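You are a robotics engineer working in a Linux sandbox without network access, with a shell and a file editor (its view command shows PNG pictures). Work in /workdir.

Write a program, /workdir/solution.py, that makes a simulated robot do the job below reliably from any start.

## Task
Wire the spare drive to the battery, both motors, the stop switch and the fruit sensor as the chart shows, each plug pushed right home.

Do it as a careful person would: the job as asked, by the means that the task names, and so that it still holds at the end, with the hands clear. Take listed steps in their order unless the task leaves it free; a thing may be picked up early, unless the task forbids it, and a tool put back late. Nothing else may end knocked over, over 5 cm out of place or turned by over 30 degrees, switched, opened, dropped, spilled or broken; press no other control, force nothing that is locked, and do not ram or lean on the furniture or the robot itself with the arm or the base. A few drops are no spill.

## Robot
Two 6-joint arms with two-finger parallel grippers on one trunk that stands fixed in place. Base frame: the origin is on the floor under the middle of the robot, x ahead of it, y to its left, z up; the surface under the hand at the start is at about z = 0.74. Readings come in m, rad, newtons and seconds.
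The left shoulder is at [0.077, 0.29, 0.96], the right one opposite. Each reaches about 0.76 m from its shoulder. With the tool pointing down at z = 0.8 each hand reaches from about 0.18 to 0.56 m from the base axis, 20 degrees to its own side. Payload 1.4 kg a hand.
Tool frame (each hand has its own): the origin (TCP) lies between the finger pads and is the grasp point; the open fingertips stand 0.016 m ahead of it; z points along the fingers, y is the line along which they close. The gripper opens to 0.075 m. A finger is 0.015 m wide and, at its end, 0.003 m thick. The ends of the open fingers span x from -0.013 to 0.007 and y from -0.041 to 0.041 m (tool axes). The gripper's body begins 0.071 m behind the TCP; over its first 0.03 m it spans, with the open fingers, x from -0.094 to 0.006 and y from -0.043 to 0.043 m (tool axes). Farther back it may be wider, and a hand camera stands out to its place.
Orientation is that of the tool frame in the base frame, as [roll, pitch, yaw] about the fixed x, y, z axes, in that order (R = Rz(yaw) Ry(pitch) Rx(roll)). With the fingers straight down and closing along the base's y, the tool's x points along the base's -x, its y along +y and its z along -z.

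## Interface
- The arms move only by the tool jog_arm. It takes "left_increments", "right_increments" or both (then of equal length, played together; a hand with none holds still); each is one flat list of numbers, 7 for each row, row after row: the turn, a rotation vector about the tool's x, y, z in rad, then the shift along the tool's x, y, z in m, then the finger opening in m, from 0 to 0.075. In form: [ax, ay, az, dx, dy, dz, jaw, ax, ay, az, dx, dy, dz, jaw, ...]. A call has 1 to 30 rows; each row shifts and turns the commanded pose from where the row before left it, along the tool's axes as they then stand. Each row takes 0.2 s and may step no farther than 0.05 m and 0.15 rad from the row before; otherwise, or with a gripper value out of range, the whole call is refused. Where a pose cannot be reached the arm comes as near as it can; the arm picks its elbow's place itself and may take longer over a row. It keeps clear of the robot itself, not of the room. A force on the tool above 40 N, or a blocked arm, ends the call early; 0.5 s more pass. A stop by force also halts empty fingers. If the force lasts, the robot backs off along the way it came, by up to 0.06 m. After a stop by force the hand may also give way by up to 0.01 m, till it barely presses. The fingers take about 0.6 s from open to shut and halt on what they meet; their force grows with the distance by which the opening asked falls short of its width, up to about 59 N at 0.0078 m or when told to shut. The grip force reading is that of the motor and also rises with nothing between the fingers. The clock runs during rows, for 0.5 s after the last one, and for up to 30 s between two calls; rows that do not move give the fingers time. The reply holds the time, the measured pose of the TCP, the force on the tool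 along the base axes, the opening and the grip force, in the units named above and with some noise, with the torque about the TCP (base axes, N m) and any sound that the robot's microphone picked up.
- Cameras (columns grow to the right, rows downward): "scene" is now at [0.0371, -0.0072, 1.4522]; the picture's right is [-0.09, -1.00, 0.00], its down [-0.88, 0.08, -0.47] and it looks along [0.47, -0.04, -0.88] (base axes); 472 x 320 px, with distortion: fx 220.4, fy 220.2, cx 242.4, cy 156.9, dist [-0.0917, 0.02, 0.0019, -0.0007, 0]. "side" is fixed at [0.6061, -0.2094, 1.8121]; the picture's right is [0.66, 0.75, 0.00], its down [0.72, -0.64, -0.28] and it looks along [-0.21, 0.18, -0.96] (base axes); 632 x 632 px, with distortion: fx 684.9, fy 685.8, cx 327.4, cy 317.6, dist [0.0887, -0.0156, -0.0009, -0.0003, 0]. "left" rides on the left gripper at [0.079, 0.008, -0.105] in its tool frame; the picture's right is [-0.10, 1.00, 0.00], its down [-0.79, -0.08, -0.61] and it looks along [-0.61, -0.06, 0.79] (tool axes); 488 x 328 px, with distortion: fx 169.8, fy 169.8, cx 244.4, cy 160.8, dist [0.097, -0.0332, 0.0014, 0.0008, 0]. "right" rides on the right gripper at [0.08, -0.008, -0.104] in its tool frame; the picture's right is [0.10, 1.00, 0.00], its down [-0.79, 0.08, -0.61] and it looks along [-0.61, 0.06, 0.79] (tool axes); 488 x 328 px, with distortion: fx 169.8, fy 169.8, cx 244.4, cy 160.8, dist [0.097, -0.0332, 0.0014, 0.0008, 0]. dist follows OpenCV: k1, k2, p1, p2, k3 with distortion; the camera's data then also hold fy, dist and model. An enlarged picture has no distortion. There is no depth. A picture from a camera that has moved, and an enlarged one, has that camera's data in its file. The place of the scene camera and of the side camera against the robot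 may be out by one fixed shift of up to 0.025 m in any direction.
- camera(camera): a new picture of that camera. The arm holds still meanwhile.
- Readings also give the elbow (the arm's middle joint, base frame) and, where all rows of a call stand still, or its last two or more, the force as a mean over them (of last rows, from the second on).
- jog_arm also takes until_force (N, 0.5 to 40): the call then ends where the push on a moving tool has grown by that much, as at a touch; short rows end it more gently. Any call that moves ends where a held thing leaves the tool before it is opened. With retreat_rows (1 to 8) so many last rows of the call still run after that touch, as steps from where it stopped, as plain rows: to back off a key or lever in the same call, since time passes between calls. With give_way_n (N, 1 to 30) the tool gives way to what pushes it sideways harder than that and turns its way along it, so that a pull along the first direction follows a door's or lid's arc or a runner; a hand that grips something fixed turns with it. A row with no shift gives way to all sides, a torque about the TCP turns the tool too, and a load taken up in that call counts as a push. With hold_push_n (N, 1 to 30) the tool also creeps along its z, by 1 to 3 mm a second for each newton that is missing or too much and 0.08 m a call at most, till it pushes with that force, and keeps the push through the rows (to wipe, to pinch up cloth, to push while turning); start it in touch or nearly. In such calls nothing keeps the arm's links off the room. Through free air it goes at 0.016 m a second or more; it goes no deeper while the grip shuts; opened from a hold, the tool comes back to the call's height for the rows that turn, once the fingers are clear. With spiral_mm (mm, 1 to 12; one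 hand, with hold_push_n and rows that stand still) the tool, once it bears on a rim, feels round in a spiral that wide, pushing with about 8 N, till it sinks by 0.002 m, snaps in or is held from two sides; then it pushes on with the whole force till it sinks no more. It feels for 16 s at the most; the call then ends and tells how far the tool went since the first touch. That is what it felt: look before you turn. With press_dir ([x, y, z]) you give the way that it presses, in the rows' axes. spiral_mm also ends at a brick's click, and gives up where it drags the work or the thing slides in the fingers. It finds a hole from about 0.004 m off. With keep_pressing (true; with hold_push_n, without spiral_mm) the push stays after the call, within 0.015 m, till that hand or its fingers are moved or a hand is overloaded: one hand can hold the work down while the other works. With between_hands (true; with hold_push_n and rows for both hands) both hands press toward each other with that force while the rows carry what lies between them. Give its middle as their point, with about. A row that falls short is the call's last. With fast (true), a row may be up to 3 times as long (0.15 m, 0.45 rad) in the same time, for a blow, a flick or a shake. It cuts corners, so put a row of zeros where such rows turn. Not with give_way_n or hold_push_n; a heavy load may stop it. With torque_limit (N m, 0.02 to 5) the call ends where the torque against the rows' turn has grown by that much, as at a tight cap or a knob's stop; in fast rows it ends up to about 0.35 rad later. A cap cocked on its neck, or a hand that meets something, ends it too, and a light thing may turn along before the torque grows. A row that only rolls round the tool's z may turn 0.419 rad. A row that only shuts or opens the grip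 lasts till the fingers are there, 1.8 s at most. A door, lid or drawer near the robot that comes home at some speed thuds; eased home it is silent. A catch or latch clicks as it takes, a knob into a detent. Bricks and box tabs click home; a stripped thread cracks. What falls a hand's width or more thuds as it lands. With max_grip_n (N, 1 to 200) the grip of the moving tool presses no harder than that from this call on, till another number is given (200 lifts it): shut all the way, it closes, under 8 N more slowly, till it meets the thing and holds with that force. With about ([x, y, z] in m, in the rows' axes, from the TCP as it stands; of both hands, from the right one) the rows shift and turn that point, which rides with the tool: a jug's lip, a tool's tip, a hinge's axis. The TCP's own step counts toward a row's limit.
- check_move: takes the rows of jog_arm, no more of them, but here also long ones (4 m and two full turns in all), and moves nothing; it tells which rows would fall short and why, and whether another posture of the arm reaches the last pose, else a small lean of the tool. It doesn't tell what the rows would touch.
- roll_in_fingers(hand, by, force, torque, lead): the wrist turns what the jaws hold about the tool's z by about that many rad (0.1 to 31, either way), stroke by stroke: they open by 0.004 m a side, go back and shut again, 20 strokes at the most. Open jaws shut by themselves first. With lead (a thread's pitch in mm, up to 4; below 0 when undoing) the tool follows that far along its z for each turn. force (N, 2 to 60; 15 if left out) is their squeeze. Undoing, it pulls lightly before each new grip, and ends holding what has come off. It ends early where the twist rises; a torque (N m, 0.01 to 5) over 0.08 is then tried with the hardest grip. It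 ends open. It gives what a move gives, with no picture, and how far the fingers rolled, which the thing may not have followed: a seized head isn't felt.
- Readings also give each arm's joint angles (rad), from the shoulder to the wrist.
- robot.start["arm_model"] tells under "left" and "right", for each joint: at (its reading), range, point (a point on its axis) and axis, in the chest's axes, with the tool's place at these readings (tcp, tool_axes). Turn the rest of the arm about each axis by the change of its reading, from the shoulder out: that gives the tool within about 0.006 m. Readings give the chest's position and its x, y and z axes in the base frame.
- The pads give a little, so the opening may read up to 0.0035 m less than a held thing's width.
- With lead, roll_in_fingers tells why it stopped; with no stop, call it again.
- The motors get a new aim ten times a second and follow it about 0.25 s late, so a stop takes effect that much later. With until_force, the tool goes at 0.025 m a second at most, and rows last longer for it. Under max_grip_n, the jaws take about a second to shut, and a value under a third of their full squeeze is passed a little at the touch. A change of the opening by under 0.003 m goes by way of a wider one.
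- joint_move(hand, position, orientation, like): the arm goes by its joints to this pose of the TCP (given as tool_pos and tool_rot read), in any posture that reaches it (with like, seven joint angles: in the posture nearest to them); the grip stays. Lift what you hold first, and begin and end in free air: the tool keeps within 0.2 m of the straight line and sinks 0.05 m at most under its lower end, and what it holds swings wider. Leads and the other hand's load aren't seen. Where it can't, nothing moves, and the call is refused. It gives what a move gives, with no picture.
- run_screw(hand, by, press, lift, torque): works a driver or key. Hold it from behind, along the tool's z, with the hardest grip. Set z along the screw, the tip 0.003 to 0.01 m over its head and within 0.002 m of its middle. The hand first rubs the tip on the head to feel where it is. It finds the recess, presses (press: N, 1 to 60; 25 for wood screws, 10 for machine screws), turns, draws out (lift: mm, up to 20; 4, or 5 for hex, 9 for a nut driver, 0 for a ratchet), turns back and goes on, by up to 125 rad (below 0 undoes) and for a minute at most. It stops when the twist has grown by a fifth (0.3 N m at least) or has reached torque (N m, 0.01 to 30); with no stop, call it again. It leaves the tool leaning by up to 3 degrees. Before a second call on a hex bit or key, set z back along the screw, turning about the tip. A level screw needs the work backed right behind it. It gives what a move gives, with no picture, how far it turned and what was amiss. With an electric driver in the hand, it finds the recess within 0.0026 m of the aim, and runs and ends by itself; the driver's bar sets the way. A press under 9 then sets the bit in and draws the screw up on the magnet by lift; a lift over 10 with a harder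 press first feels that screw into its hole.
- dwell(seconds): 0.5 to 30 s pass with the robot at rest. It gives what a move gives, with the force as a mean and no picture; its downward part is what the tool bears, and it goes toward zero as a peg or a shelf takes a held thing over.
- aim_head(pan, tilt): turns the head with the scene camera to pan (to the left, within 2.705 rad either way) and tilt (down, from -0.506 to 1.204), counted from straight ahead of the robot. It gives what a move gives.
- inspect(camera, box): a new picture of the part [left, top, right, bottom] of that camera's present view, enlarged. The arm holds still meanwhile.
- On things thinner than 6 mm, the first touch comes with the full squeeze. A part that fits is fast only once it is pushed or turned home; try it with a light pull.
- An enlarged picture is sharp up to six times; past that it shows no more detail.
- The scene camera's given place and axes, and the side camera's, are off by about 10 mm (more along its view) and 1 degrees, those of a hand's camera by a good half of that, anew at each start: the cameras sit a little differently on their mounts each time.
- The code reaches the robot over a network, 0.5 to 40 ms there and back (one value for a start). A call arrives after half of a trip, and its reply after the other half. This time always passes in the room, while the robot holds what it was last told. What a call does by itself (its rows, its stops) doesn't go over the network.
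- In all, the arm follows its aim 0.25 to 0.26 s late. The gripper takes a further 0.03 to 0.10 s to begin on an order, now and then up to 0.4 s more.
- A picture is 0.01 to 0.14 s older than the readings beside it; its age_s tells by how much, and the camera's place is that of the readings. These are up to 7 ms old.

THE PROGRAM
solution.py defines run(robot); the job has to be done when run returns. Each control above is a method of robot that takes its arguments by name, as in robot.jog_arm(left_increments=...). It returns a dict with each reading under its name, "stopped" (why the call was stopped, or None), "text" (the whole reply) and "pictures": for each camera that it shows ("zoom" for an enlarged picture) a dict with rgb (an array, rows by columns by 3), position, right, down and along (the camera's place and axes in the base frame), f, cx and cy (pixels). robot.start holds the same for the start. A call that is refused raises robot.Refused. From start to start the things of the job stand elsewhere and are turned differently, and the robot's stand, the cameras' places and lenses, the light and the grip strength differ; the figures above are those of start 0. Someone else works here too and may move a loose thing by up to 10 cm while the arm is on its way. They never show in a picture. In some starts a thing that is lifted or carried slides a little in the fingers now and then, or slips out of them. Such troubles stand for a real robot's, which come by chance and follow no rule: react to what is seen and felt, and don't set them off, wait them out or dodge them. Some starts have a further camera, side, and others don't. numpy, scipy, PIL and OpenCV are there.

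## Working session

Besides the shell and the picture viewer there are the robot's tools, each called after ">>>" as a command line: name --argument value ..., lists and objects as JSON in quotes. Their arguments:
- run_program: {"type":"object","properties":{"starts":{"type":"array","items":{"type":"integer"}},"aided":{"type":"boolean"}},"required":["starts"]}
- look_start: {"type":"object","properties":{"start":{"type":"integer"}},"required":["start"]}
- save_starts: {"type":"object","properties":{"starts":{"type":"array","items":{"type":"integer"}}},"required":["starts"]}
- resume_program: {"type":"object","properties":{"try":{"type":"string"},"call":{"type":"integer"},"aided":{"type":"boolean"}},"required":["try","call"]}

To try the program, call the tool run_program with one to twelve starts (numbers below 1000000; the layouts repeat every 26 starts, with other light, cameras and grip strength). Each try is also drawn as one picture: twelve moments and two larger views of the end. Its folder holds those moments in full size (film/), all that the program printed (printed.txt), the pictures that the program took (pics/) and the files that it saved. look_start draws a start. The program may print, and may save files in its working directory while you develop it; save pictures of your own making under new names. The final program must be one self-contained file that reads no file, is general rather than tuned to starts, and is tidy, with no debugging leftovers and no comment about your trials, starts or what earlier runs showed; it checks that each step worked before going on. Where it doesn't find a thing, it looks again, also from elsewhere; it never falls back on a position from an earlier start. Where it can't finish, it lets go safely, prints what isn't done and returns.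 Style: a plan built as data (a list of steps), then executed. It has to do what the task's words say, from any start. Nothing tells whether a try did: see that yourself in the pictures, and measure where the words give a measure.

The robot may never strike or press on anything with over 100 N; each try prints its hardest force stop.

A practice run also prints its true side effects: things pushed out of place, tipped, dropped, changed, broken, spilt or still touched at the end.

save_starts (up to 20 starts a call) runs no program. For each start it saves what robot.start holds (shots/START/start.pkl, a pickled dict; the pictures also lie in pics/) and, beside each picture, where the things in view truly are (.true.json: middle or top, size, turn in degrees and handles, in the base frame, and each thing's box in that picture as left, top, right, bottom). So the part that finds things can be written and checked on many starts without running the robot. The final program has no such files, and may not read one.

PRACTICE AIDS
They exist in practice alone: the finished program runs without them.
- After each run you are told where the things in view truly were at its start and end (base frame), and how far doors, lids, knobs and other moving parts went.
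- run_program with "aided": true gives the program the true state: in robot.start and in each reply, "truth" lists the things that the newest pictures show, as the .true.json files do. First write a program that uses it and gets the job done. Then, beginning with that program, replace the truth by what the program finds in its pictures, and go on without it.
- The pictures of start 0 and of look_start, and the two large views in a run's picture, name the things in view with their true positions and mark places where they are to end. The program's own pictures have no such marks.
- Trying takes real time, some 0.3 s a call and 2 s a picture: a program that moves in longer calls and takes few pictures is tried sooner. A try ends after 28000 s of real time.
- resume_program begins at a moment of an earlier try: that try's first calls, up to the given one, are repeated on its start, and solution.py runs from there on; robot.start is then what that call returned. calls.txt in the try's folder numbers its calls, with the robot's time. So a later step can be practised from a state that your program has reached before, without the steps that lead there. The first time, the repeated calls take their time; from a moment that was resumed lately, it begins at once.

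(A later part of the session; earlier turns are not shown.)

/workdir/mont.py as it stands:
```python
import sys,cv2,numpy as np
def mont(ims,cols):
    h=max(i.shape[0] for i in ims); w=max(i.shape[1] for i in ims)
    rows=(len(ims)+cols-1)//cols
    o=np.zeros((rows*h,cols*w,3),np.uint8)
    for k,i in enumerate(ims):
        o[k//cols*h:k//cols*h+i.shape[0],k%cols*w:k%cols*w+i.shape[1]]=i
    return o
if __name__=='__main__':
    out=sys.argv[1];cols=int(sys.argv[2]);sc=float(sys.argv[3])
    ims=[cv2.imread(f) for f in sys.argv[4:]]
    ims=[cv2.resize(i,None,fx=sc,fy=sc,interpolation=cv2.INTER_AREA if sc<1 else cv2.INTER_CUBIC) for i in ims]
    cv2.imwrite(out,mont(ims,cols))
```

View /workdir/v/a.png

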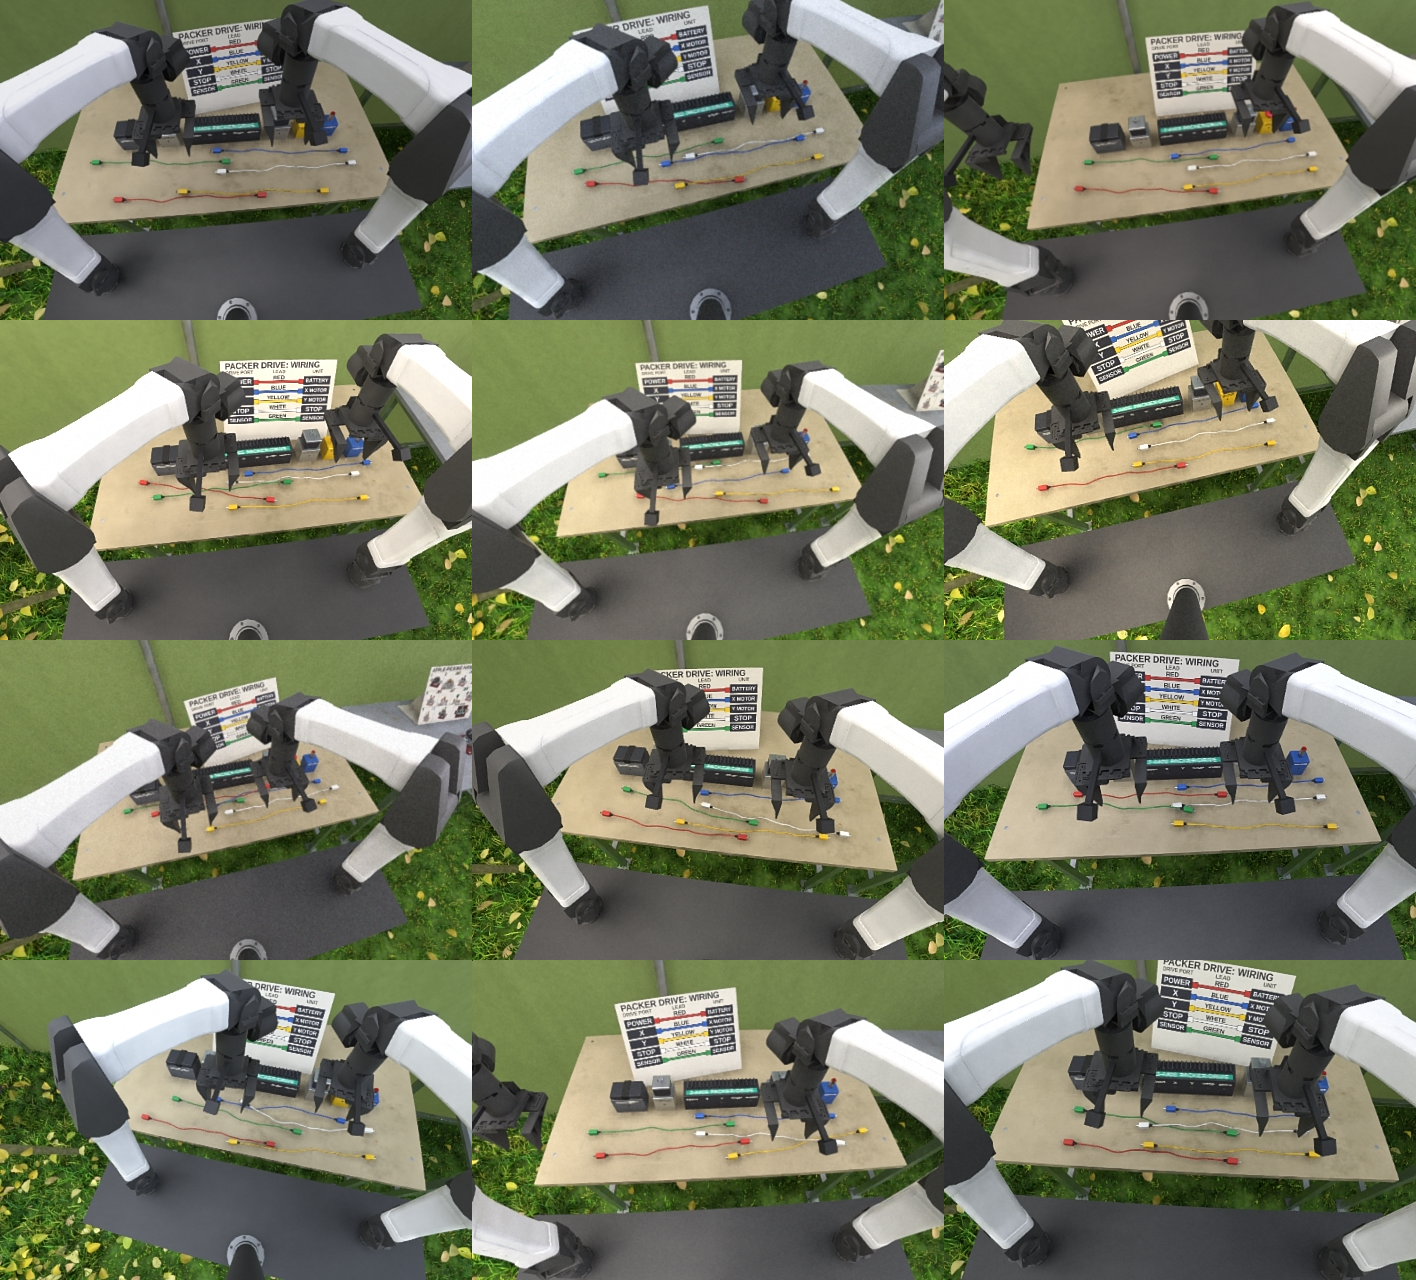

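View /workdir/v/b.png

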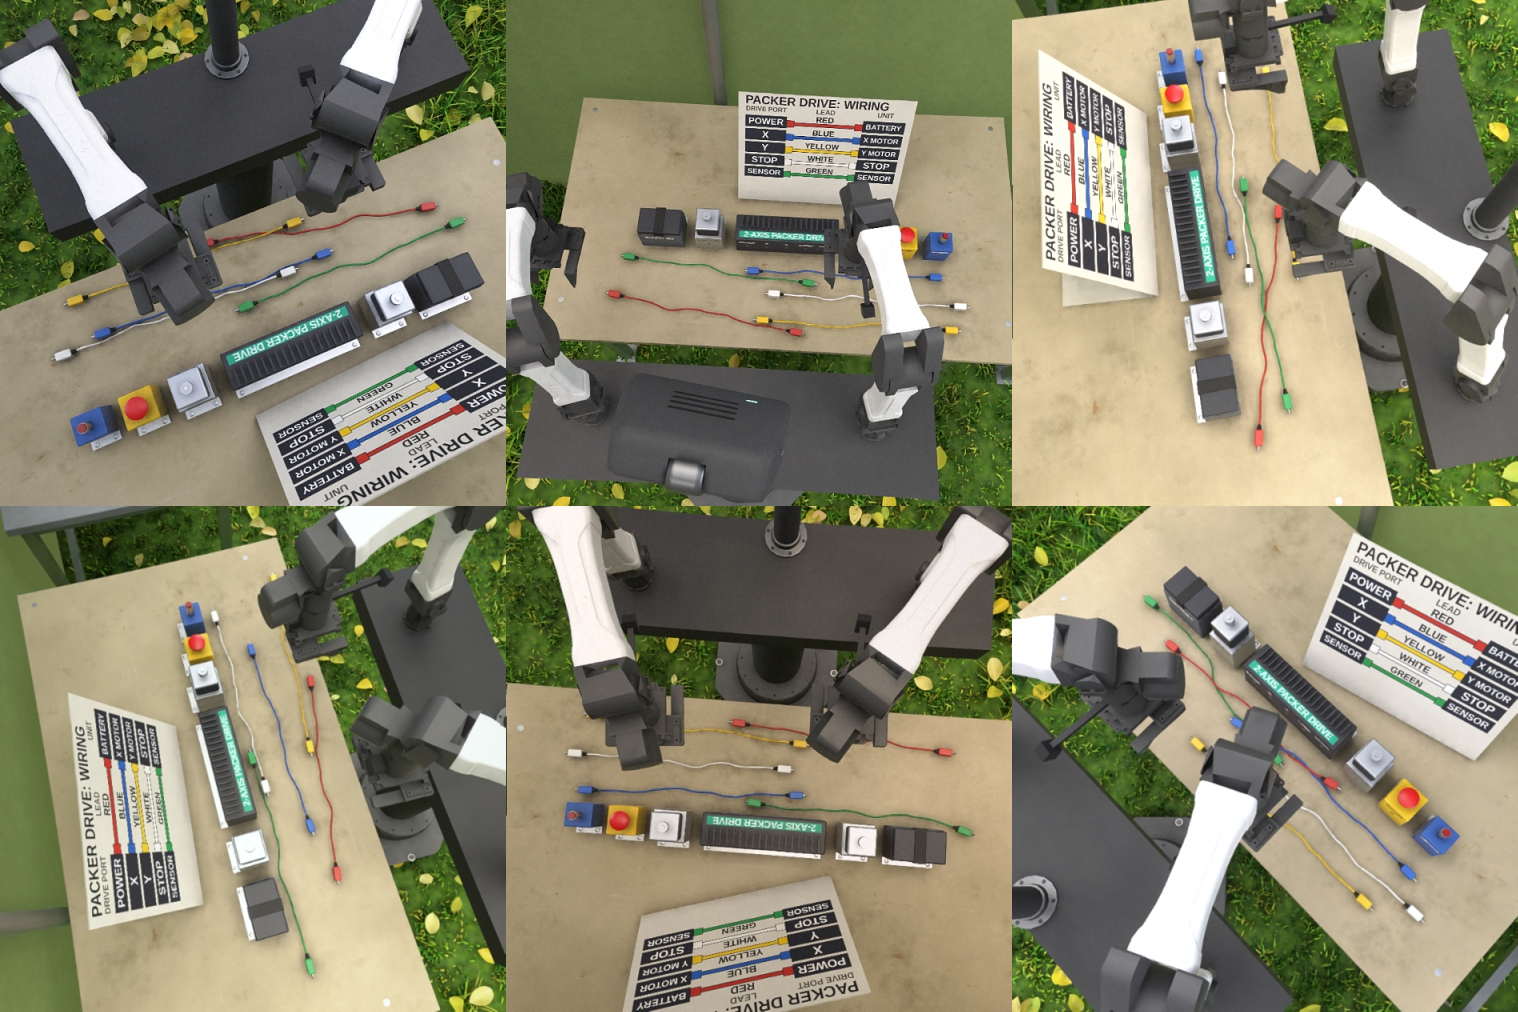

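```bash
cd /workdir; python3 mont.py v/a.png 3 1 shots/{12,13,14,15,16,17,18,19,20,21,22,23,24,25}/pics/000_scene.png
python3 - <<'E'
import json,pickle,numpy as np,glob
for s in range(26):
    T={}
    d=pickle.load(open(f'shots/{s}/start.pkl','rb'))
    for f in glob.glob(f'shots/{s}/pics/*.true.json'):
        for t in json.load(open(f))['things']:
            if 'plug' in t['name']: T[(t['name'],tuple(t['centre']))]=t
            elif 'lead' not in t['name']: print(t)
    print(s,list(d['pictures']),d['chest position'],d['head pan, tilt'],d['left_tool_pos'],d['right_tool_pos'], 'f',d['pictures']['scene']['f'],d['pictures']['left']['f'],d['pictures']['left']['rgb'].shape,d['pictures']['scene']['rgb'].shape, d['pictures']['scene']['position'])
    print('   ',' '.join(f"{k[0][:3]}({k[1][0]:.3f},{k[1][1]:.3f},{k[1][2]:.3f})" for k in sorted(T)))
E
```

```text
0 ['scene', 'right', 'left', 'side'] [0.0001, -0.0001, 0.9599] [-0.087, 1.079] [0.3102, 0.1198, 0.993] [0.3003, -0.1408, 1.0225] f 220.4 169.8 (328, 488, 3) (320, 472, 3) [ 0.0371 -0.0072  1.4522]
    blu(0.414,-0.434,0.748) blu(0.451,0.030,0.748) gre(0.404,0.000,0.748) gre(0.439,0.465,0.748) red(0.271,-0.108,0.748) red(0.293,0.357,0.748) whi(0.360,-0.448,0.748) whi(0.366,0.018,0.748) yel(0.266,-0.317,0.748) yel(0.304,0.147,0.748)
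1 ['scene', 'right', 'left', 'side'] [-0.0, -0.0, 0.96] [-0.265, 1.105] [0.2711, 0.0406, 0.9937] [0.3164, -0.2348, 0.992] f 236.5 169.8 (328, 488, 3) (320, 472, 3) [ 0.032  -0.0212  1.45  ]
    blu(0.352,-0.427,0.748) blu(0.374,0.038,0.748) gre(0.413,-0.149,0.748) gre(0.418,0.316,0.748) red(0.261,-0.175,0.748) red(0.365,0.278,0.748) whi(0.363,-0.510,0.748) whi(0.380,-0.044,0.748) yel(0.271,-0.457,0.748) yel(0.289,0.008,0.748)
{'name': 'wiring chart', 'centre': [0.728, -0.176, 0.873], 'size': [0.42, 0.193, 0.265], 'yaw': -91.0, 'tilt': 0, 'foot_top_z': [0.74, 1.005], 'box': [290, 113, 515, 260]}
{'name': 'wiring chart', 'centre': [0.728, -0.176, 0.873], 'size': [0.42, 0.193, 0.265], 'yaw': -91.0, 'tilt': 0, 'foot_top_z': [0.74, 1.005], 'box': [200, 30, 313, 117]}
{'name': 'wiring chart', 'centre': [0.728, -0.176, 0.873], 'size': [0.42, 0.193, 0.265], 'yaw': -91.0, 'tilt': 0, 'foot_top_z': [0.74, 1.005], 'box': [151, 184, 328, 317]}
{'name': 'wiring chart', 'centre': [0.728, -0.176, 0.873], 'size': [0.42, 0.193, 0.265], 'yaw': -91.0, 'tilt': 0, 'foot_top_z': [0.74, 1.005], 'box': [-34, 219, 141, 360]}
2 ['scene', 'right', 'left', 'side'] [-0.0001, -0.0001, 0.96] [-0.14, 1.063] [0.3015, 0.3928, 0.9866] [0.3197, -0.2323, 1.0135] f 212.6 169.8 (328, 488, 3) (320, 472, 3) [ 0.0383 -0.0119  1.4535]
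    blu(0.428,-0.019,0.748) blu(0.436,-0.484,0.748) gre(0.403,-0.160,0.748) gre(0.449,0.303,0.748) red(0.274,-0.134,0.748) red(0.347,0.326,0.748) whi(0.363,-0.541,0.748) whi(0.370,-0.075,0.748) yel(0.300,-0.050,0.748) yel(0.301,-0.515,0.748)
{'name': 'wiring chart', 'centre': [0.697, -0.206, 0.873], 'size': [0.42, 0.193, 0.265], 'yaw': -94.0, 'tilt': 0, 'foot_top_z': [0.74, 1.005], 'box': [32, 61, 183, 384]}
{'name': 'wiring chart', 'centre': [0.697, -0.206, 0.873], 'size': [0.42, 0.193, 0.265], 'yaw': -94.0, 'tilt': 0, 'foot_top_z': [0.74, 1.005], 'box': [220, 38, 339, 122]}
{'name': 'wiring chart', 'centre': [0.697, -0.206, 0.873], 'size': [0.42, 0.193, 0.265], 'yaw': -94.0, 'tilt': 0, 'foot_top_z': [0.74, 1.005], 'box': [183, 178, 347, 318]}
{'name': 'wiring chart', 'centre': [0.697, -0.206, 0.873], 'size': [0.42, 0.193, 0.265], 'yaw': -94.0, 'tilt': 0, 'foot_top_z': [0.74, 1.005], 'box': [89, 199, 251, 318]}
3 ['scene', 'right', 'left', 'side'] [-0.0, 0.0001, 0.9601] [-0.113, 1.038] [0.2699, 0.0486, 1.0143] [0.3141, -0.2994, 1.0174] f 222.5 169.8 (328, 488, 3) (320, 472, 3) [ 0.0411 -0.0099  1.4557]
    blu(0.451,-0.531,0.748) blu(0.452,-0.066,0.748) gre(0.393,0.266,0.748) gre(0.402,-0.200,0.748) red(0.339,-0.127,0.748) red(0.459,0.323,0.748) whi(0.407,-0.465,0.748) whi(0.424,0.001,0.748) yel(0.307,-0.460,0.748) yel(0.326,0.005,0.748)
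4 ['scene', 'right', 'left', 'side'] [-0.0002, -0.0001, 0.9599] [-0.145, 1.045] [0.268, 0.0585, 0.9922] [0.311, -0.2432, 0.9917] f 205.6 169.8 (328, 488, 3) (320, 472, 3) [ 0.0399 -0.0125  1.455 ]
    blu(0.424,0.078,0.748) blu(0.436,-0.387,0.748) gre(0.510,-0.111,0.748) gre(0.511,0.355,0.748) red(0.317,-0.263,0.748) red(0.398,0.195,0.748) whi(0.497,-0.037,0.748) whi(0.502,-0.502,0.748) yel(0.326,-0.565,0.748) yel(0.369,-0.102,0.748)
5 ['scene', 'right', 'left', 'side'] [-0.0001, 0.0001, 0.9601] [-0.225, 1.194] [0.3115, 0.1265, 0.9915] [0.3341, -0.2097, 0.9917] f 225.4 169.8 (328, 488, 3) (320, 472, 3) [ 0.0233 -0.0158  1.4433]
    blu(0.485,0.066,0.748) blu(0.507,-0.399,0.748) gre(0.509,-0.025,0.748) gre(0.534,0.438,0.748) red(0.332,-0.074,0.748) red(0.363,0.390,0.748) whi(0.428,-0.430,0.748) whi(0.428,0.035,0.748) yel(0.340,-0.398,0.748) yel(0.369,0.067,0.748)
6 ['scene', 'right', 'left', 'side'] [-0.0002, 0.0001, 0.96] [-0.222, 1.023] [0.2663, 0.0648, 0.993] [0.2875, -0.1685, 0.9916] f 202.9 169.8 (328, 488, 3) (320, 472, 3) [ 0.041  -0.0195  1.457 ]
    blu(0.452,0.015,0.750) blu(0.477,-0.447,0.748) gre(0.456,-0.097,0.748) gre(0.512,0.359,0.748) red(0.473,0.246,0.748) red(0.499,-0.216,0.748) whi(0.415,-0.041,0.748) whi(0.428,-0.507,0.748) yel(0.360,0.041,0.748) yel(0.374,-0.424,0.748)
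7 ['scene', 'right', 'left', 'side'] [0.0001, 0.0001, 0.9598] [0.117, 1.025] [0.3115, 0.1167, 0.9923] [0.2974, -0.147, 0.9922] f 237.2 169.8 (328, 488, 3) (320, 472, 3) [0.0424 0.0104 1.4569]
    blu(0.486,0.088,0.748) blu(0.512,-0.376,0.748) gre(0.390,-0.087,0.748) gre(0.467,0.370,0.748) red(0.334,-0.055,0.748) red(0.361,0.410,0.748) whi(0.382,-0.386,0.748) whi(0.435,0.076,0.748) yel(0.363,0.151,0.748) yel(0.365,-0.315,0.748)
8 ['scene', 'right', 'left', 'side'] [-0.0001, -0.0001, 0.9601] [-0.026, 1.009] [0.303, 0.1347, 1.0131] [0.3041, -0.135, 0.9919] f 251.8 169.8 (328, 488, 3) (320, 472, 3) [ 0.0445 -0.0024  1.4583]
    blu(0.498,0.005,0.748) blu(0.506,-0.461,0.748) gre(0.412,-0.011,0.751) gre(0.446,0.452,0.748) red(0.464,-0.123,0.748) red(0.487,0.342,0.748) whi(0.429,0.022,0.748) whi(0.438,-0.443,0.748) yel(0.333,-0.445,0.748) yel(0.368,0.020,0.748)
9 ['scene', 'right', 'left', 'side'] [-0.0, -0.0002, 0.9601] [0.211, 1.1] [0.2548, 0.0945, 1.0122] [0.305, -0.1437, 0.9947] f 218.3 169.8 (328, 488, 3) (320, 472, 3) [0.0334 0.0171 1.4504]
    blu(0.416,0.209,0.748) blu(0.422,-0.252,0.748) gre(0.346,-0.100,0.748) gre(0.384,0.364,0.748) red(0.281,-0.016,0.748) red(0.286,0.450,0.748) whi(0.404,-0.351,0.748) whi(0.420,0.106,0.748) yel(0.262,0.111,0.748) yel(0.304,-0.352,0.748)
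10 ['scene', 'right', 'left', 'side'] [-0.0001, 0.0001, 0.9599] [-0.059, 1.005] [0.2875, 0.4237, 0.9892] [0.2824, -0.1777, 0.991] f 243.4 169.8 (328, 488, 3) (320, 472, 3) [ 0.0446 -0.0054  1.4586]
    blu(0.479,-0.437,0.748) blu(0.501,0.028,0.748) gre(0.453,0.390,0.748) gre(0.463,-0.075,0.748) red(0.366,0.348,0.748) red(0.395,-0.117,0.748) whi(0.370,-0.435,0.748) whi(0.430,0.026,0.748) yel(0.345,-0.072,0.748) yel(0.413,-0.533,0.748)
11 ['scene', 'right', 'left', 'side'] [0.0, 0.0001, 0.96] [0.047, 1.037] [0.3102, 0.1309, 0.9916] [0.2837, -0.1755, 0.9917] f 270.2 169.8 (328, 488, 3) (320, 472, 3) [0.0417 0.0041 1.4559]
    blu(0.472,-0.405,0.748) blu(0.474,0.060,0.748) gre(0.401,-0.122,0.748) gre(0.456,0.340,0.748) red(0.314,-0.121,0.748) red(0.345,0.344,0.748) whi(0.412,0.135,0.748) whi(0.417,-0.330,0.748) yel(0.344,-0.353,0.748) yel(0.350,0.113,0.748)
12 ['scene', 'right', 'left', 'side'] [-0.0001, -0.0, 0.96] [-0.084, 1.021] [0.3119, 0.1211, 0.9919] [0.3034, -0.134, 0.9917] f 225.8 169.8 (328, 488, 3) (320, 472, 3) [ 0.043  -0.0076  1.4572]
    blu(0.469,0.117,0.748) blu(0.484,-0.348,0.748) gre(0.485,0.429,0.748) gre(0.520,-0.023,0.748) red(0.431,0.321,0.748) red(0.504,-0.126,0.748) whi(0.411,-0.398,0.748) whi(0.414,0.068,0.748) yel(0.332,0.012,0.748) yel(0.377,-0.452,0.748)
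13 ['scene', 'right', 'left', 'side'] [-0.0001, 0.0, 0.9599] [-0.035, 1.007] [0.2755, 0.4459, 0.9915] [0.2927, -0.1605, 0.992] f 244.9 169.8 (328, 488, 3) (320, 472, 3) [ 0.0446 -0.0032  1.4584]
    blu(0.427,-0.434,0.748) blu(0.435,0.032,0.748) gre(0.374,-0.073,0.748) gre(0.409,0.391,0.748) red(0.331,0.443,0.748) red(0.346,-0.022,0.748) whi(0.389,-0.344,0.748) whi(0.421,0.120,0.748) yel(0.309,-0.045,0.748) yel(0.400,-0.501,0.748)
14 ['scene', 'right', 'left', 'side'] [-0.0001, -0.0001, 0.96] [0.072, 1.018] [0.3303, 0.218, 0.992] [0.2651, -0.0638, 0.9921] f 264.3 169.8 (328, 488, 3) (320, 472, 3) [0.0433 0.0065 1.4574]
    blu(0.371,0.275,0.748) blu(0.524,-0.160,0.748) gre(0.389,-0.053,0.748) gre(0.415,0.410,0.748) red(0.309,0.424,0.748) red(0.335,-0.041,0.748) whi(0.403,-0.294,0.748) whi(0.473,0.164,0.748) yel(0.413,0.033,0.748) yel(0.516,-0.420,0.748)
15 ['scene', 'right', 'left', 'side'] [0.0, -0.0, 0.9601] [0.11, 1.014] [0.3218, 0.2295, 0.9916] [0.2819, -0.4269, 0.9885] f 246.3 169.8 (328, 488, 3) (320, 472, 3) [0.0435 0.0099 1.4578]
    blu(0.354,0.273,0.748) blu(0.469,-0.176,0.748) gre(0.504,0.525,0.748) gre(0.505,0.060,0.748) red(0.399,-0.030,0.748) red(0.402,0.431,0.748) whi(0.426,-0.290,0.748) whi(0.490,0.171,0.748) yel(0.372,0.071,0.748) yel(0.396,-0.393,0.748)
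16 ['scene', 'right', 'left', 'side'] [0.0001, -0.0, 0.96] [-0.222, 0.969] [0.2846, 0.4232, 0.9894] [0.2335, -0.1416, 1.0324] f 214.3 169.8 (328, 488, 3) (320, 472, 3) [ 0.046  -0.0207  1.462 ]
    blu(0.478,0.029,0.748) blu(0.484,-0.436,0.748) gre(0.430,0.396,0.748) gre(0.458,-0.069,0.748) red(0.383,-0.135,0.748) red(0.414,0.330,0.748) whi(0.373,-0.498,0.748) whi(0.414,-0.034,0.748) yel(0.313,-0.485,0.748) yel(0.331,-0.020,0.748)
17 ['scene', 'right', 'left', 'side'] [-0.0, 0.0001, 0.9599] [0.084, 1.021] [0.277, 0.1889, 1.0141] [0.2649, -0.0679, 0.9922] f 209.1 169.8 (328, 488, 3) (320, 472, 3) [0.0431 0.0074 1.4572]
    blu(0.491,0.095,0.748) blu(0.508,-0.370,0.748) gre(0.324,-0.001,0.748) gre(0.418,0.452,0.748) red(0.312,0.424,0.748) red(0.413,-0.029,0.748) whi(0.382,0.205,0.748) whi(0.386,-0.261,0.748) yel(0.463,-0.265,0.748) yel(0.470,0.201,0.748)
18 ['scene', 'right', 'left', 'side'] [0.0, -0.0001, 0.9601] [0.01, 1.014] [0.2705, 0.4465, 0.9884] [0.3069, -0.1307, 0.9919] f 272.6 169.8 (328, 488, 3) (320, 472, 3) [4.4000e-02 1.0000e-03 1.4577e+00]
    blu(0.453,-0.356,0.748) blu(0.499,0.107,0.748) gre(0.429,0.374,0.748) gre(0.459,-0.090,0.748) red(0.328,-0.164,0.748) red(0.394,0.295,0.748) whi(0.422,0.035,0.748) whi(0.488,-0.426,0.748) yel(0.325,-0.348,0.748) yel(0.344,0.117,0.748)
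19 ['scene', 'right', 'left', 'side'] [-0.0, -0.0001, 0.9598] [-0.208, 1.091] [0.3008, 0.3915, 0.9904] [0.3066, -0.2484, 0.9914] f 261.2 169.8 (328, 488, 3) (320, 472, 3) [ 0.0344 -0.0169  1.4511]
    blu(0.424,-0.531,0.748) blu(0.439,-0.065,0.748) gre(0.402,0.299,0.748) gre(0.408,-0.167,0.748) red(0.278,-0.208,0.748) red(0.326,0.255,0.748) whi(0.269,-0.047,0.748) whi(0.351,-0.505,0.748) yel(0.295,-0.544,0.748) yel(0.318,-0.084,0.748)
20 ['scene', 'right', 'left', 'side'] [-0.0, 0.0, 0.9601] [-0.079, 1.061] [0.2654, 0.0572, 0.994] [0.3165, -0.2359, 0.9917] f 229.7 169.8 (328, 488, 3) (320, 472, 3) [ 0.039  -0.0067  1.4536]
    blu(0.438,0.001,0.748) blu(0.449,-0.464,0.748) gre(0.285,-0.090,0.748) gre(0.409,0.357,0.748) red(0.272,0.323,0.748) red(0.343,-0.137,0.748) whi(0.348,-0.488,0.748) whi(0.370,-0.023,0.748) yel(0.323,-0.380,0.748) yel(0.381,0.080,0.748)
21 ['scene', 'right', 'left', 'side'] [-0.0, 0.0, 0.96] [-0.012, 1.019] [0.2945, 0.1596, 0.9916] [0.2549, -0.0963, 1.0287] f 231.8 169.8 (328, 488, 3) (320, 472, 3) [ 4.3400e-02 -1.0000e-03  1.4573e+00]
    blu(0.492,0.049,0.748) blu(0.532,-0.415,0.748) gre(0.432,0.456,0.748) gre(0.439,-0.010,0.748) red(0.358,0.406,0.748) red(0.447,-0.049,0.752) whi(0.329,0.084,0.748) whi(0.436,-0.367,0.748) yel(0.360,0.196,0.748) yel(0.374,-0.269,0.748)
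22 ['scene', 'right', 'left', 'side'] [-0.0, 0.0001, 0.96] [0.009, 1.033] [0.2734, 0.4493, 1.0085] [0.2969, -0.1491, 0.9922] f 245.9 169.8 (328, 488, 3) (320, 472, 3) [4.200e-02 7.000e-04 1.456e+00]
    blu(0.474,0.077,0.748) blu(0.509,-0.388,0.748) gre(0.460,0.412,0.748) gre(0.466,-0.053,0.748) red(0.390,0.406,0.748) red(0.401,-0.059,0.748) whi(0.304,0.115,0.748) whi(0.399,-0.317,0.748) yel(0.349,-0.388,0.748) yel(0.368,0.076,0.748)
{'name': 'wiring chart', 'centre': [0.717, -0.197, 0.873], 'size': [0.42, 0.193, 0.265], 'yaw': -89.0, 'tilt': 0, 'foot_top_z': [0.74, 1.005], 'box': [290, 78, 526, 258]}
{'name': 'wiring chart', 'centre': [0.717, -0.197, 0.873], 'size': [0.42, 0.193, 0.265], 'yaw': -89.0, 'tilt': 0, 'foot_top_z': [0.74, 1.005], 'box': [189, 2, 334, 115]}
{'name': 'wiring chart', 'centre': [0.717, -0.197, 0.873], 'size': [0.42, 0.193, 0.265], 'yaw': -89.0, 'tilt': 0, 'foot_top_z': [0.74, 1.005], 'box': [144, 196, 340, 348]}
{'name': 'wiring chart', 'centre': [0.717, -0.197, 0.873], 'size': [0.42, 0.193, 0.265], 'yaw': -89.0, 'tilt': 0, 'foot_top_z': [0.74, 1.005], 'box': [-38, 214, 120, 351]}
23 ['scene', 'right', 'left', 'side'] [0.0001, -0.0, 0.96] [-0.152, 1.045] [0.3009, 0.3912, 0.99] [0.318, -0.2823, 0.9918] f 263.4 169.8 (328, 488, 3) (320, 472, 3) [ 0.0399 -0.0131  1.455 ]
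    blu(0.405,-0.388,0.748) blu(0.447,0.076,0.748) gre(0.381,0.312,0.748) gre(0.410,-0.152,0.748) red(0.280,0.304,0.748) red(0.343,-0.157,0.748) whi(0.361,-0.064,0.748) whi(0.405,-0.528,0.748) yel(0.281,-0.084,0.748) yel(0.329,-0.547,0.748)
24 ['scene', 'right', 'left', 'side'] [0.0001, -0.0001, 0.9601] [-0.042, 1.072] [0.2681, 0.0554, 0.9932] [0.2831, -0.1751, 0.9914] f 260.6 169.8 (328, 488, 3) (320, 472, 3) [ 0.0381 -0.0035  1.4527]
    blu(0.428,-0.393,0.748) blu(0.456,0.072,0.748) gre(0.302,0.360,0.748) gre(0.409,-0.093,0.748) red(0.263,-0.195,0.748) red(0.362,0.259,0.748) whi(0.383,-0.337,0.748) whi(0.385,0.127,0.748) yel(0.256,0.021,0.748) yel(0.323,-0.438,0.748)
25 ['scene', 'right', 'left', 'side'] [-0.0001, 0.0001, 0.9599] [0.042, 1.061] [0.2995, 0.1443, 0.9926] [0.2626, -0.0801, 0.9917] f 226.2 169.8 (328, 488, 3) (320, 472, 3) [0.0393 0.0036 1.4537]
    blu(0.423,-0.385,0.748) blu(0.456,0.080,0.748) gre(0.283,-0.013,0.748) gre(0.391,0.437,0.748) red(0.339,-0.094,0.748) red(0.361,0.367,0.748) whi(0.388,-0.309,0.748) whi(0.434,0.154,0.748) yel(0.297,0.145,0.748) yel(0.316,-0.320,0.748)
```

View /workdir/v/a.png

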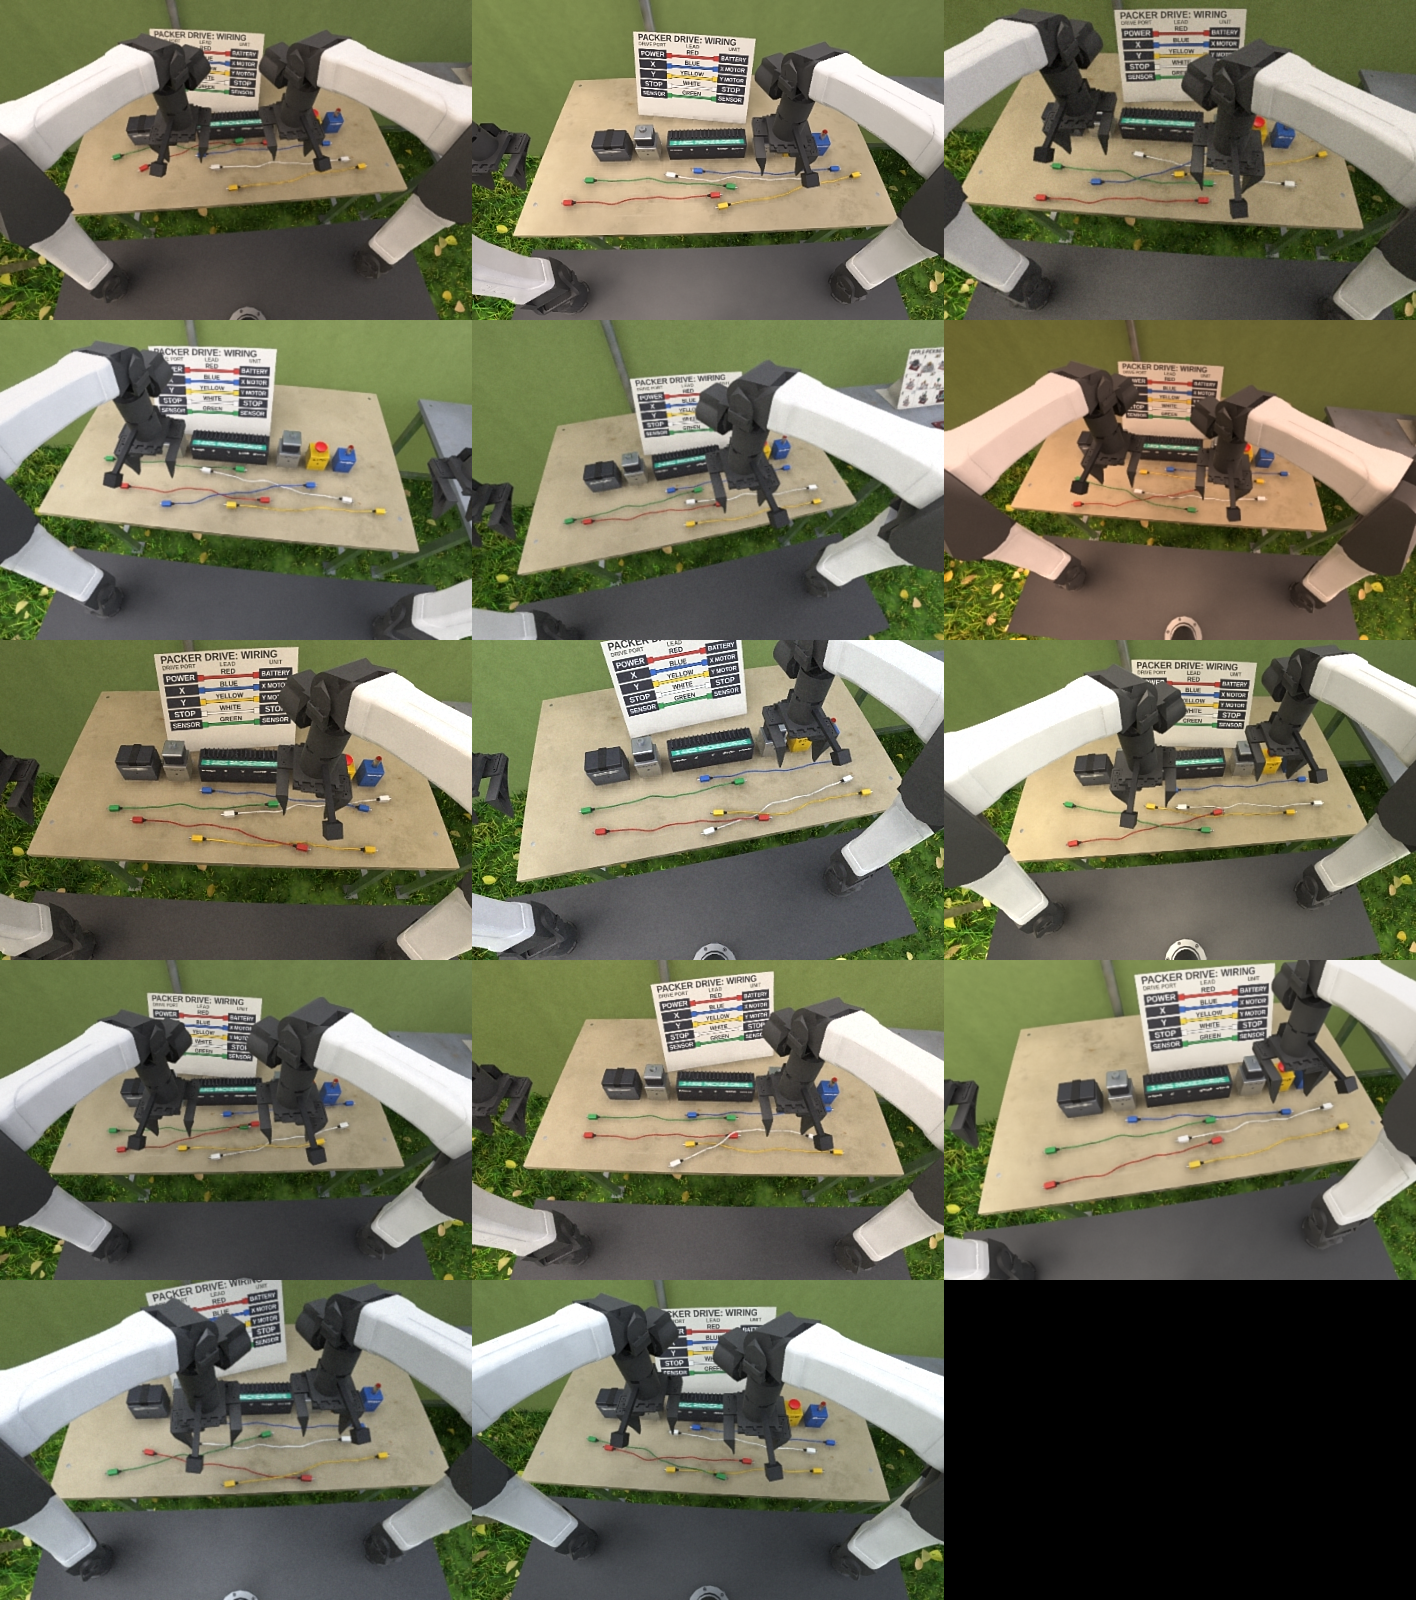

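```bash
cd /workdir; cat > base0.py <<'E'
import numpy as np, cv2, pickle, time
from scipy.spatial.transform import Rotation as Rot
np.set_printoptions(precision=4, suppress=True, linewidth=160)
def rpy(r): return Rot.from_euler('xyz', r).as_matrix()
def Rz(a): return Rot.from_rotvec([0,0,a]).as_matrix()
def Ry(a): return Rot.from_rotvec([0,a,0]).as_matrix()
DOWN=np.diag([-1.,1,-1])
class Arm:
    def __init__(s,robot,side):
        s.r=robot; s.side=side; s.last=robot.start
        s.p=np.array(robot.start[side+'_tool_pos']); s.R=rpy(robot.start[side+'_tool_rot']); s.jaw=0.075
    def meas(s): return np.array(s.last[s.side+'_tool_pos']), rpy(s.last[s.side+'_tool_rot'])
    def rows(s,p,R,jaw,step=0.04,astep=0.12):
        p=np.array(p,float)
        rv=Rot.from_matrix(s.R.T@R).as_rotvec()
        n=int(max(1,np.ceil(np.linalg.norm(p-s.p)/step),np.ceil(np.linalg.norm(rv)/astep)))
        out=[];Rc=s.R
        for i in range(n):
            d=Rc.T@((p-s.p)/n)
            out.append([*(rv/n),*d,jaw]); Rc=Rc@Rot.from_rotvec(rv/n).as_matrix()
        return out
    def go(s,p,R,jaw=None,step=0.04,astep=0.12,**kw):
        if jaw is not None: s.jaw=jaw
        rows=s.rows(p,R,s.jaw,step,astep)
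        for i in range(0,len(rows),30):
            s.last=s.r.jog_arm(**{s.side+'_increments':[float(x) for r in rows[i:i+30] for x in r]},**kw)
        s.p=np.array(p,float); s.R=R
        mp,mR=s.meas()
        print(s.side,'go',s.p,'err',(mp-s.p)*1000,'rot',np.degrees(Rot.from_matrix(mR@R.T).as_rotvec()),'F',s.last[s.side+'_ft_force'],s.last['stopped'],'t',s.last['time_s'])
        return s.last
LOG=[]
def keep(name,r):
    LOG.append((name,r)); return r
def dump():
    pickle.dump(LOG,open('log.pkl','wb'))
E
cat > exp1.py <<'E'
def run(robot):
    L=Arm(robot,'left');R=Arm(robot,'right')
    print(robot.start.get('truth'))
    r=L.go([0.25,0.42,1.0],DOWN); print(r['text']); print(r.keys(), r['pictures'].keys())
    R.go([0.25,-0.42,1.0],DOWN)
    r=keep('scene',robot.camera(camera='scene')); print(r['text'])
    r=keep('z',robot.inspect(camera='scene',box=[100,80,240,175])); print(r['text']); print({k:(v.shape if k=='rgb' else v) for k,v in r['pictures']['zoom'].items()})
    keep('z',robot.inspect(camera='scene',box=[180,100,270,160]))
    keep('z',robot.inspect(camera='scene',box=[250,90,350,160]))
    for y in (0.33,0.2,0.08):
        L.go([0.40,y,0.86],DOWN@Ry(0.3))
        keep('l',robot.camera(camera='left'))
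        r=keep('z',robot.inspect(camera='left',box=[144,60,344,200])); print({k:(v.shape if k=='rgb' else v) for k,v in r['pictures']['zoom'].items()})
    L.go([0.25,0.42,1.0],DOWN)
    for y in (-0.35,-0.22,-0.08):
        R.go([0.40,y,0.86],DOWN@Ry(0.3))
        keep('r',robot.camera(camera='right'))
        keep('z',robot.inspect(camera='right',box=[144,60,344,200]))
    dump()
E
cat base0.py exp1.py > solution.py
```

```text
(no output)
```

>>> run_program --starts '[0]' --aided true

```text
start 0: the program ran to its end; ended at 16 s after 25 calls; force stops 0; side effects: none; picture: runs/003_start0/film.png
truly, at the start (base frame, m): red lead middle [0.282, 0.125, 0.743]; red plug middle [0.293, 0.357, 0.748], turned 135.0 degrees; red plug middle [0.271, -0.108, 0.748], turned 51.0 degrees; blue lead middle [0.432, -0.202, 0.743]; blue plug middle [0.451, 0.03, 0.748], turned 39.0 degrees; blue plug middle [0.414, -0.434, 0.748], turned 119.0 degrees; yellow lead middle [0.285, -0.085, 0.743]; yellow plug middle [0.304, 0.147, 0.748], turned 105.0 degrees; yellow plug middle [0.266, -0.317, 0.748], turned 143.0 degrees; white lead middle [0.363, -0.215, 0.743]; white plug middle [0.366, 0.018, 0.748], turned 82.0 degrees; white plug middle [0.36, -0.448, 0.748], turned 51.0 degrees; green lead middle [0.422, 0.232, 0.743]; green plug middle [0.439, 0.465, 0.748], turned 60.0 degrees; green plug middle [0.404, 0.0, 0.748], turned 64.0 degrees
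truly, at the end (base frame, m): red lead middle [0.282, 0.125, 0.743]; red plug middle [0.293, 0.357, 0.748], turned 135.0 degrees; red plug middle [0.271, -0.108, 0.748], turned 51.0 degrees; blue lead middle [0.432, -0.202, 0.743]; blue plug middle [0.451, 0.03, 0.748], turned 39.0 degrees; blue plug middle [0.414, -0.434, 0.748], turned 119.0 degrees; yellow lead middle [0.285, -0.085, 0.743]; yellow plug middle [0.304, 0.147, 0.748], turned 105.0 degrees; yellow plug middle [0.266, -0.317, 0.748], turned 143.0 degrees; white lead middle [0.363, -0.215, 0.743]; white plug middle [0.366, 0.018, 0.748], turned 82.0 degrees; white plug middle [0.36, -0.448, 0.748], turned 51.0 degrees; green lead middle [0.422, 0.232, 0.743]; green plug middle [0.439, 0.465, 0.748], turned 60.0 degrees; green plug middle [0.404, 0.0, 0.748], turned 64.0 degrees; wiring chart middle [0.758, -0.066, 0.873], turned -80.0 degrees
st axes: [[1.0, 0.0, 0.0], [0.0, 1.0, 0.0], [0.0, 0.0, 1.0]]
head pan, tilt: [-0.087, 1.079]
dict_keys(['stopped', 'text', 'time_s', 'left_tool_pos', 'left_tool_rot', 'left_ft_force', 'left_moment', 'left_grip_width', 'left_grip_force', 'left_joint angles', 'left_elbow', 'right_tool_pos', 'right_tool_rot', 'right_ft_force', 'right_moment', 'right_grip_width', 'right_grip_force', 'right_joint angles', 'right_elbow', "left joints allow a turn about the tool's z of", 'chest position', 'chest axes', 'head pan, tilt', 'truth', 'pictures']) dict_keys([])
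right go [ 0.25 -0.42  1.  ] err [-0.7  6.3  3.5] rot [ 0.0912 -0.0016 -1.982 ] F [-1.5, 0.0, -0.2] None t 4.3
taken
3.20 times; it has an f, cx and cy of its own
{'position': array([ 0.0371, -0.0073,  1.4522]), 'right': array([-0.0864, -0.9963,  0.    ]), 'down': array([-0.8781,  0.0761, -0.4723]), 'along': array([ 0.4705, -0.0408, -0.8814]), 'f': 704.5, 'cx': 478.5, 'cy': 259.3, 'age_s': 0.11, 'rgb': (319, 472, 3)}
left go [0.4  0.33 0.86] err [6.1 1.8 0.3] rot [-0.2115 -2.176  -0.6643] F [-2.9, 0.5, -0.4] None t 6.1
{'position': array([0.3573, 0.3392, 0.9812]), 'right': array([ 0.1062,  0.9939, -0.0292]), 'down': array([ 0.9192, -0.0869,  0.3839]), 'along': array([ 0.379 , -0.0676, -0.9229]), 'f': 405.5, 'cx': 245.1, 'cy': 234.4, 'age_s': 0.119, 'rgb': (327, 488, 3)}
left go [0.4  0.2  0.86] err [3.4 4.9 3.1] rot [-0.1089 -1.5457 -1.5551] F [-4.1, 0.7, -0.6] None t 7.4
{'position': array([0.356 , 0.2122, 0.9846]), 'right': array([ 0.1207,  0.9923, -0.0284]), 'down': array([ 0.921 , -0.1013,  0.3763]), 'along': array([ 0.3705, -0.0716, -0.9261]), 'f': 405.5, 'cx': 245.1, 'cy': 234.4, 'age_s': 0.096, 'rgb': (327, 488, 3)}
left go [0.4  0.08 0.86] err [4.2 3.5 2.4] rot [-1.0101 -2.5627 -1.5336] F [-5.2, 1.6, 0.2] None t 8.6
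{'position': array([0.3541, 0.0927, 0.9833]), 'right': array([ 0.12  ,  0.9919, -0.0419]), 'down': array([ 0.9161, -0.0943,  0.3896]), 'along': array([ 0.3825, -0.0851, -0.92  ]), 'f': 405.5, 'cx': 245.1, 'cy': 234.4, 'age_s': 0.118, 'rgb': (327, 488, 3)}
left go [0.25 0.42 1.  ] err [ 2.  -5.1 -8.5] rot [-0.339   0.9101  2.3283] F [-0.3, 0.7, -1.7] None t 11.1
right go [ 0.4  -0.35  0.86] err [ 2.6 -1.  -0.5] rot [ 0.6001 -2.1726  0.725 ] F [-2.3, 0.2, -0.6] None t 12.8
right go [ 0.4  -0.22  0.86] err [ 0.7 -4.6  3.4] rot [-0.1805 -1.3775  1.4675] F [-4.5, 0.0, -1.2] None t 14.2
right go [ 0.4  -0.08  0.86] err [19.1 -2.1 -3.9] rot [ 2.2233 -5.7561  1.0332] F [-5.3, -3.3, -1.1] None t 15.7
```

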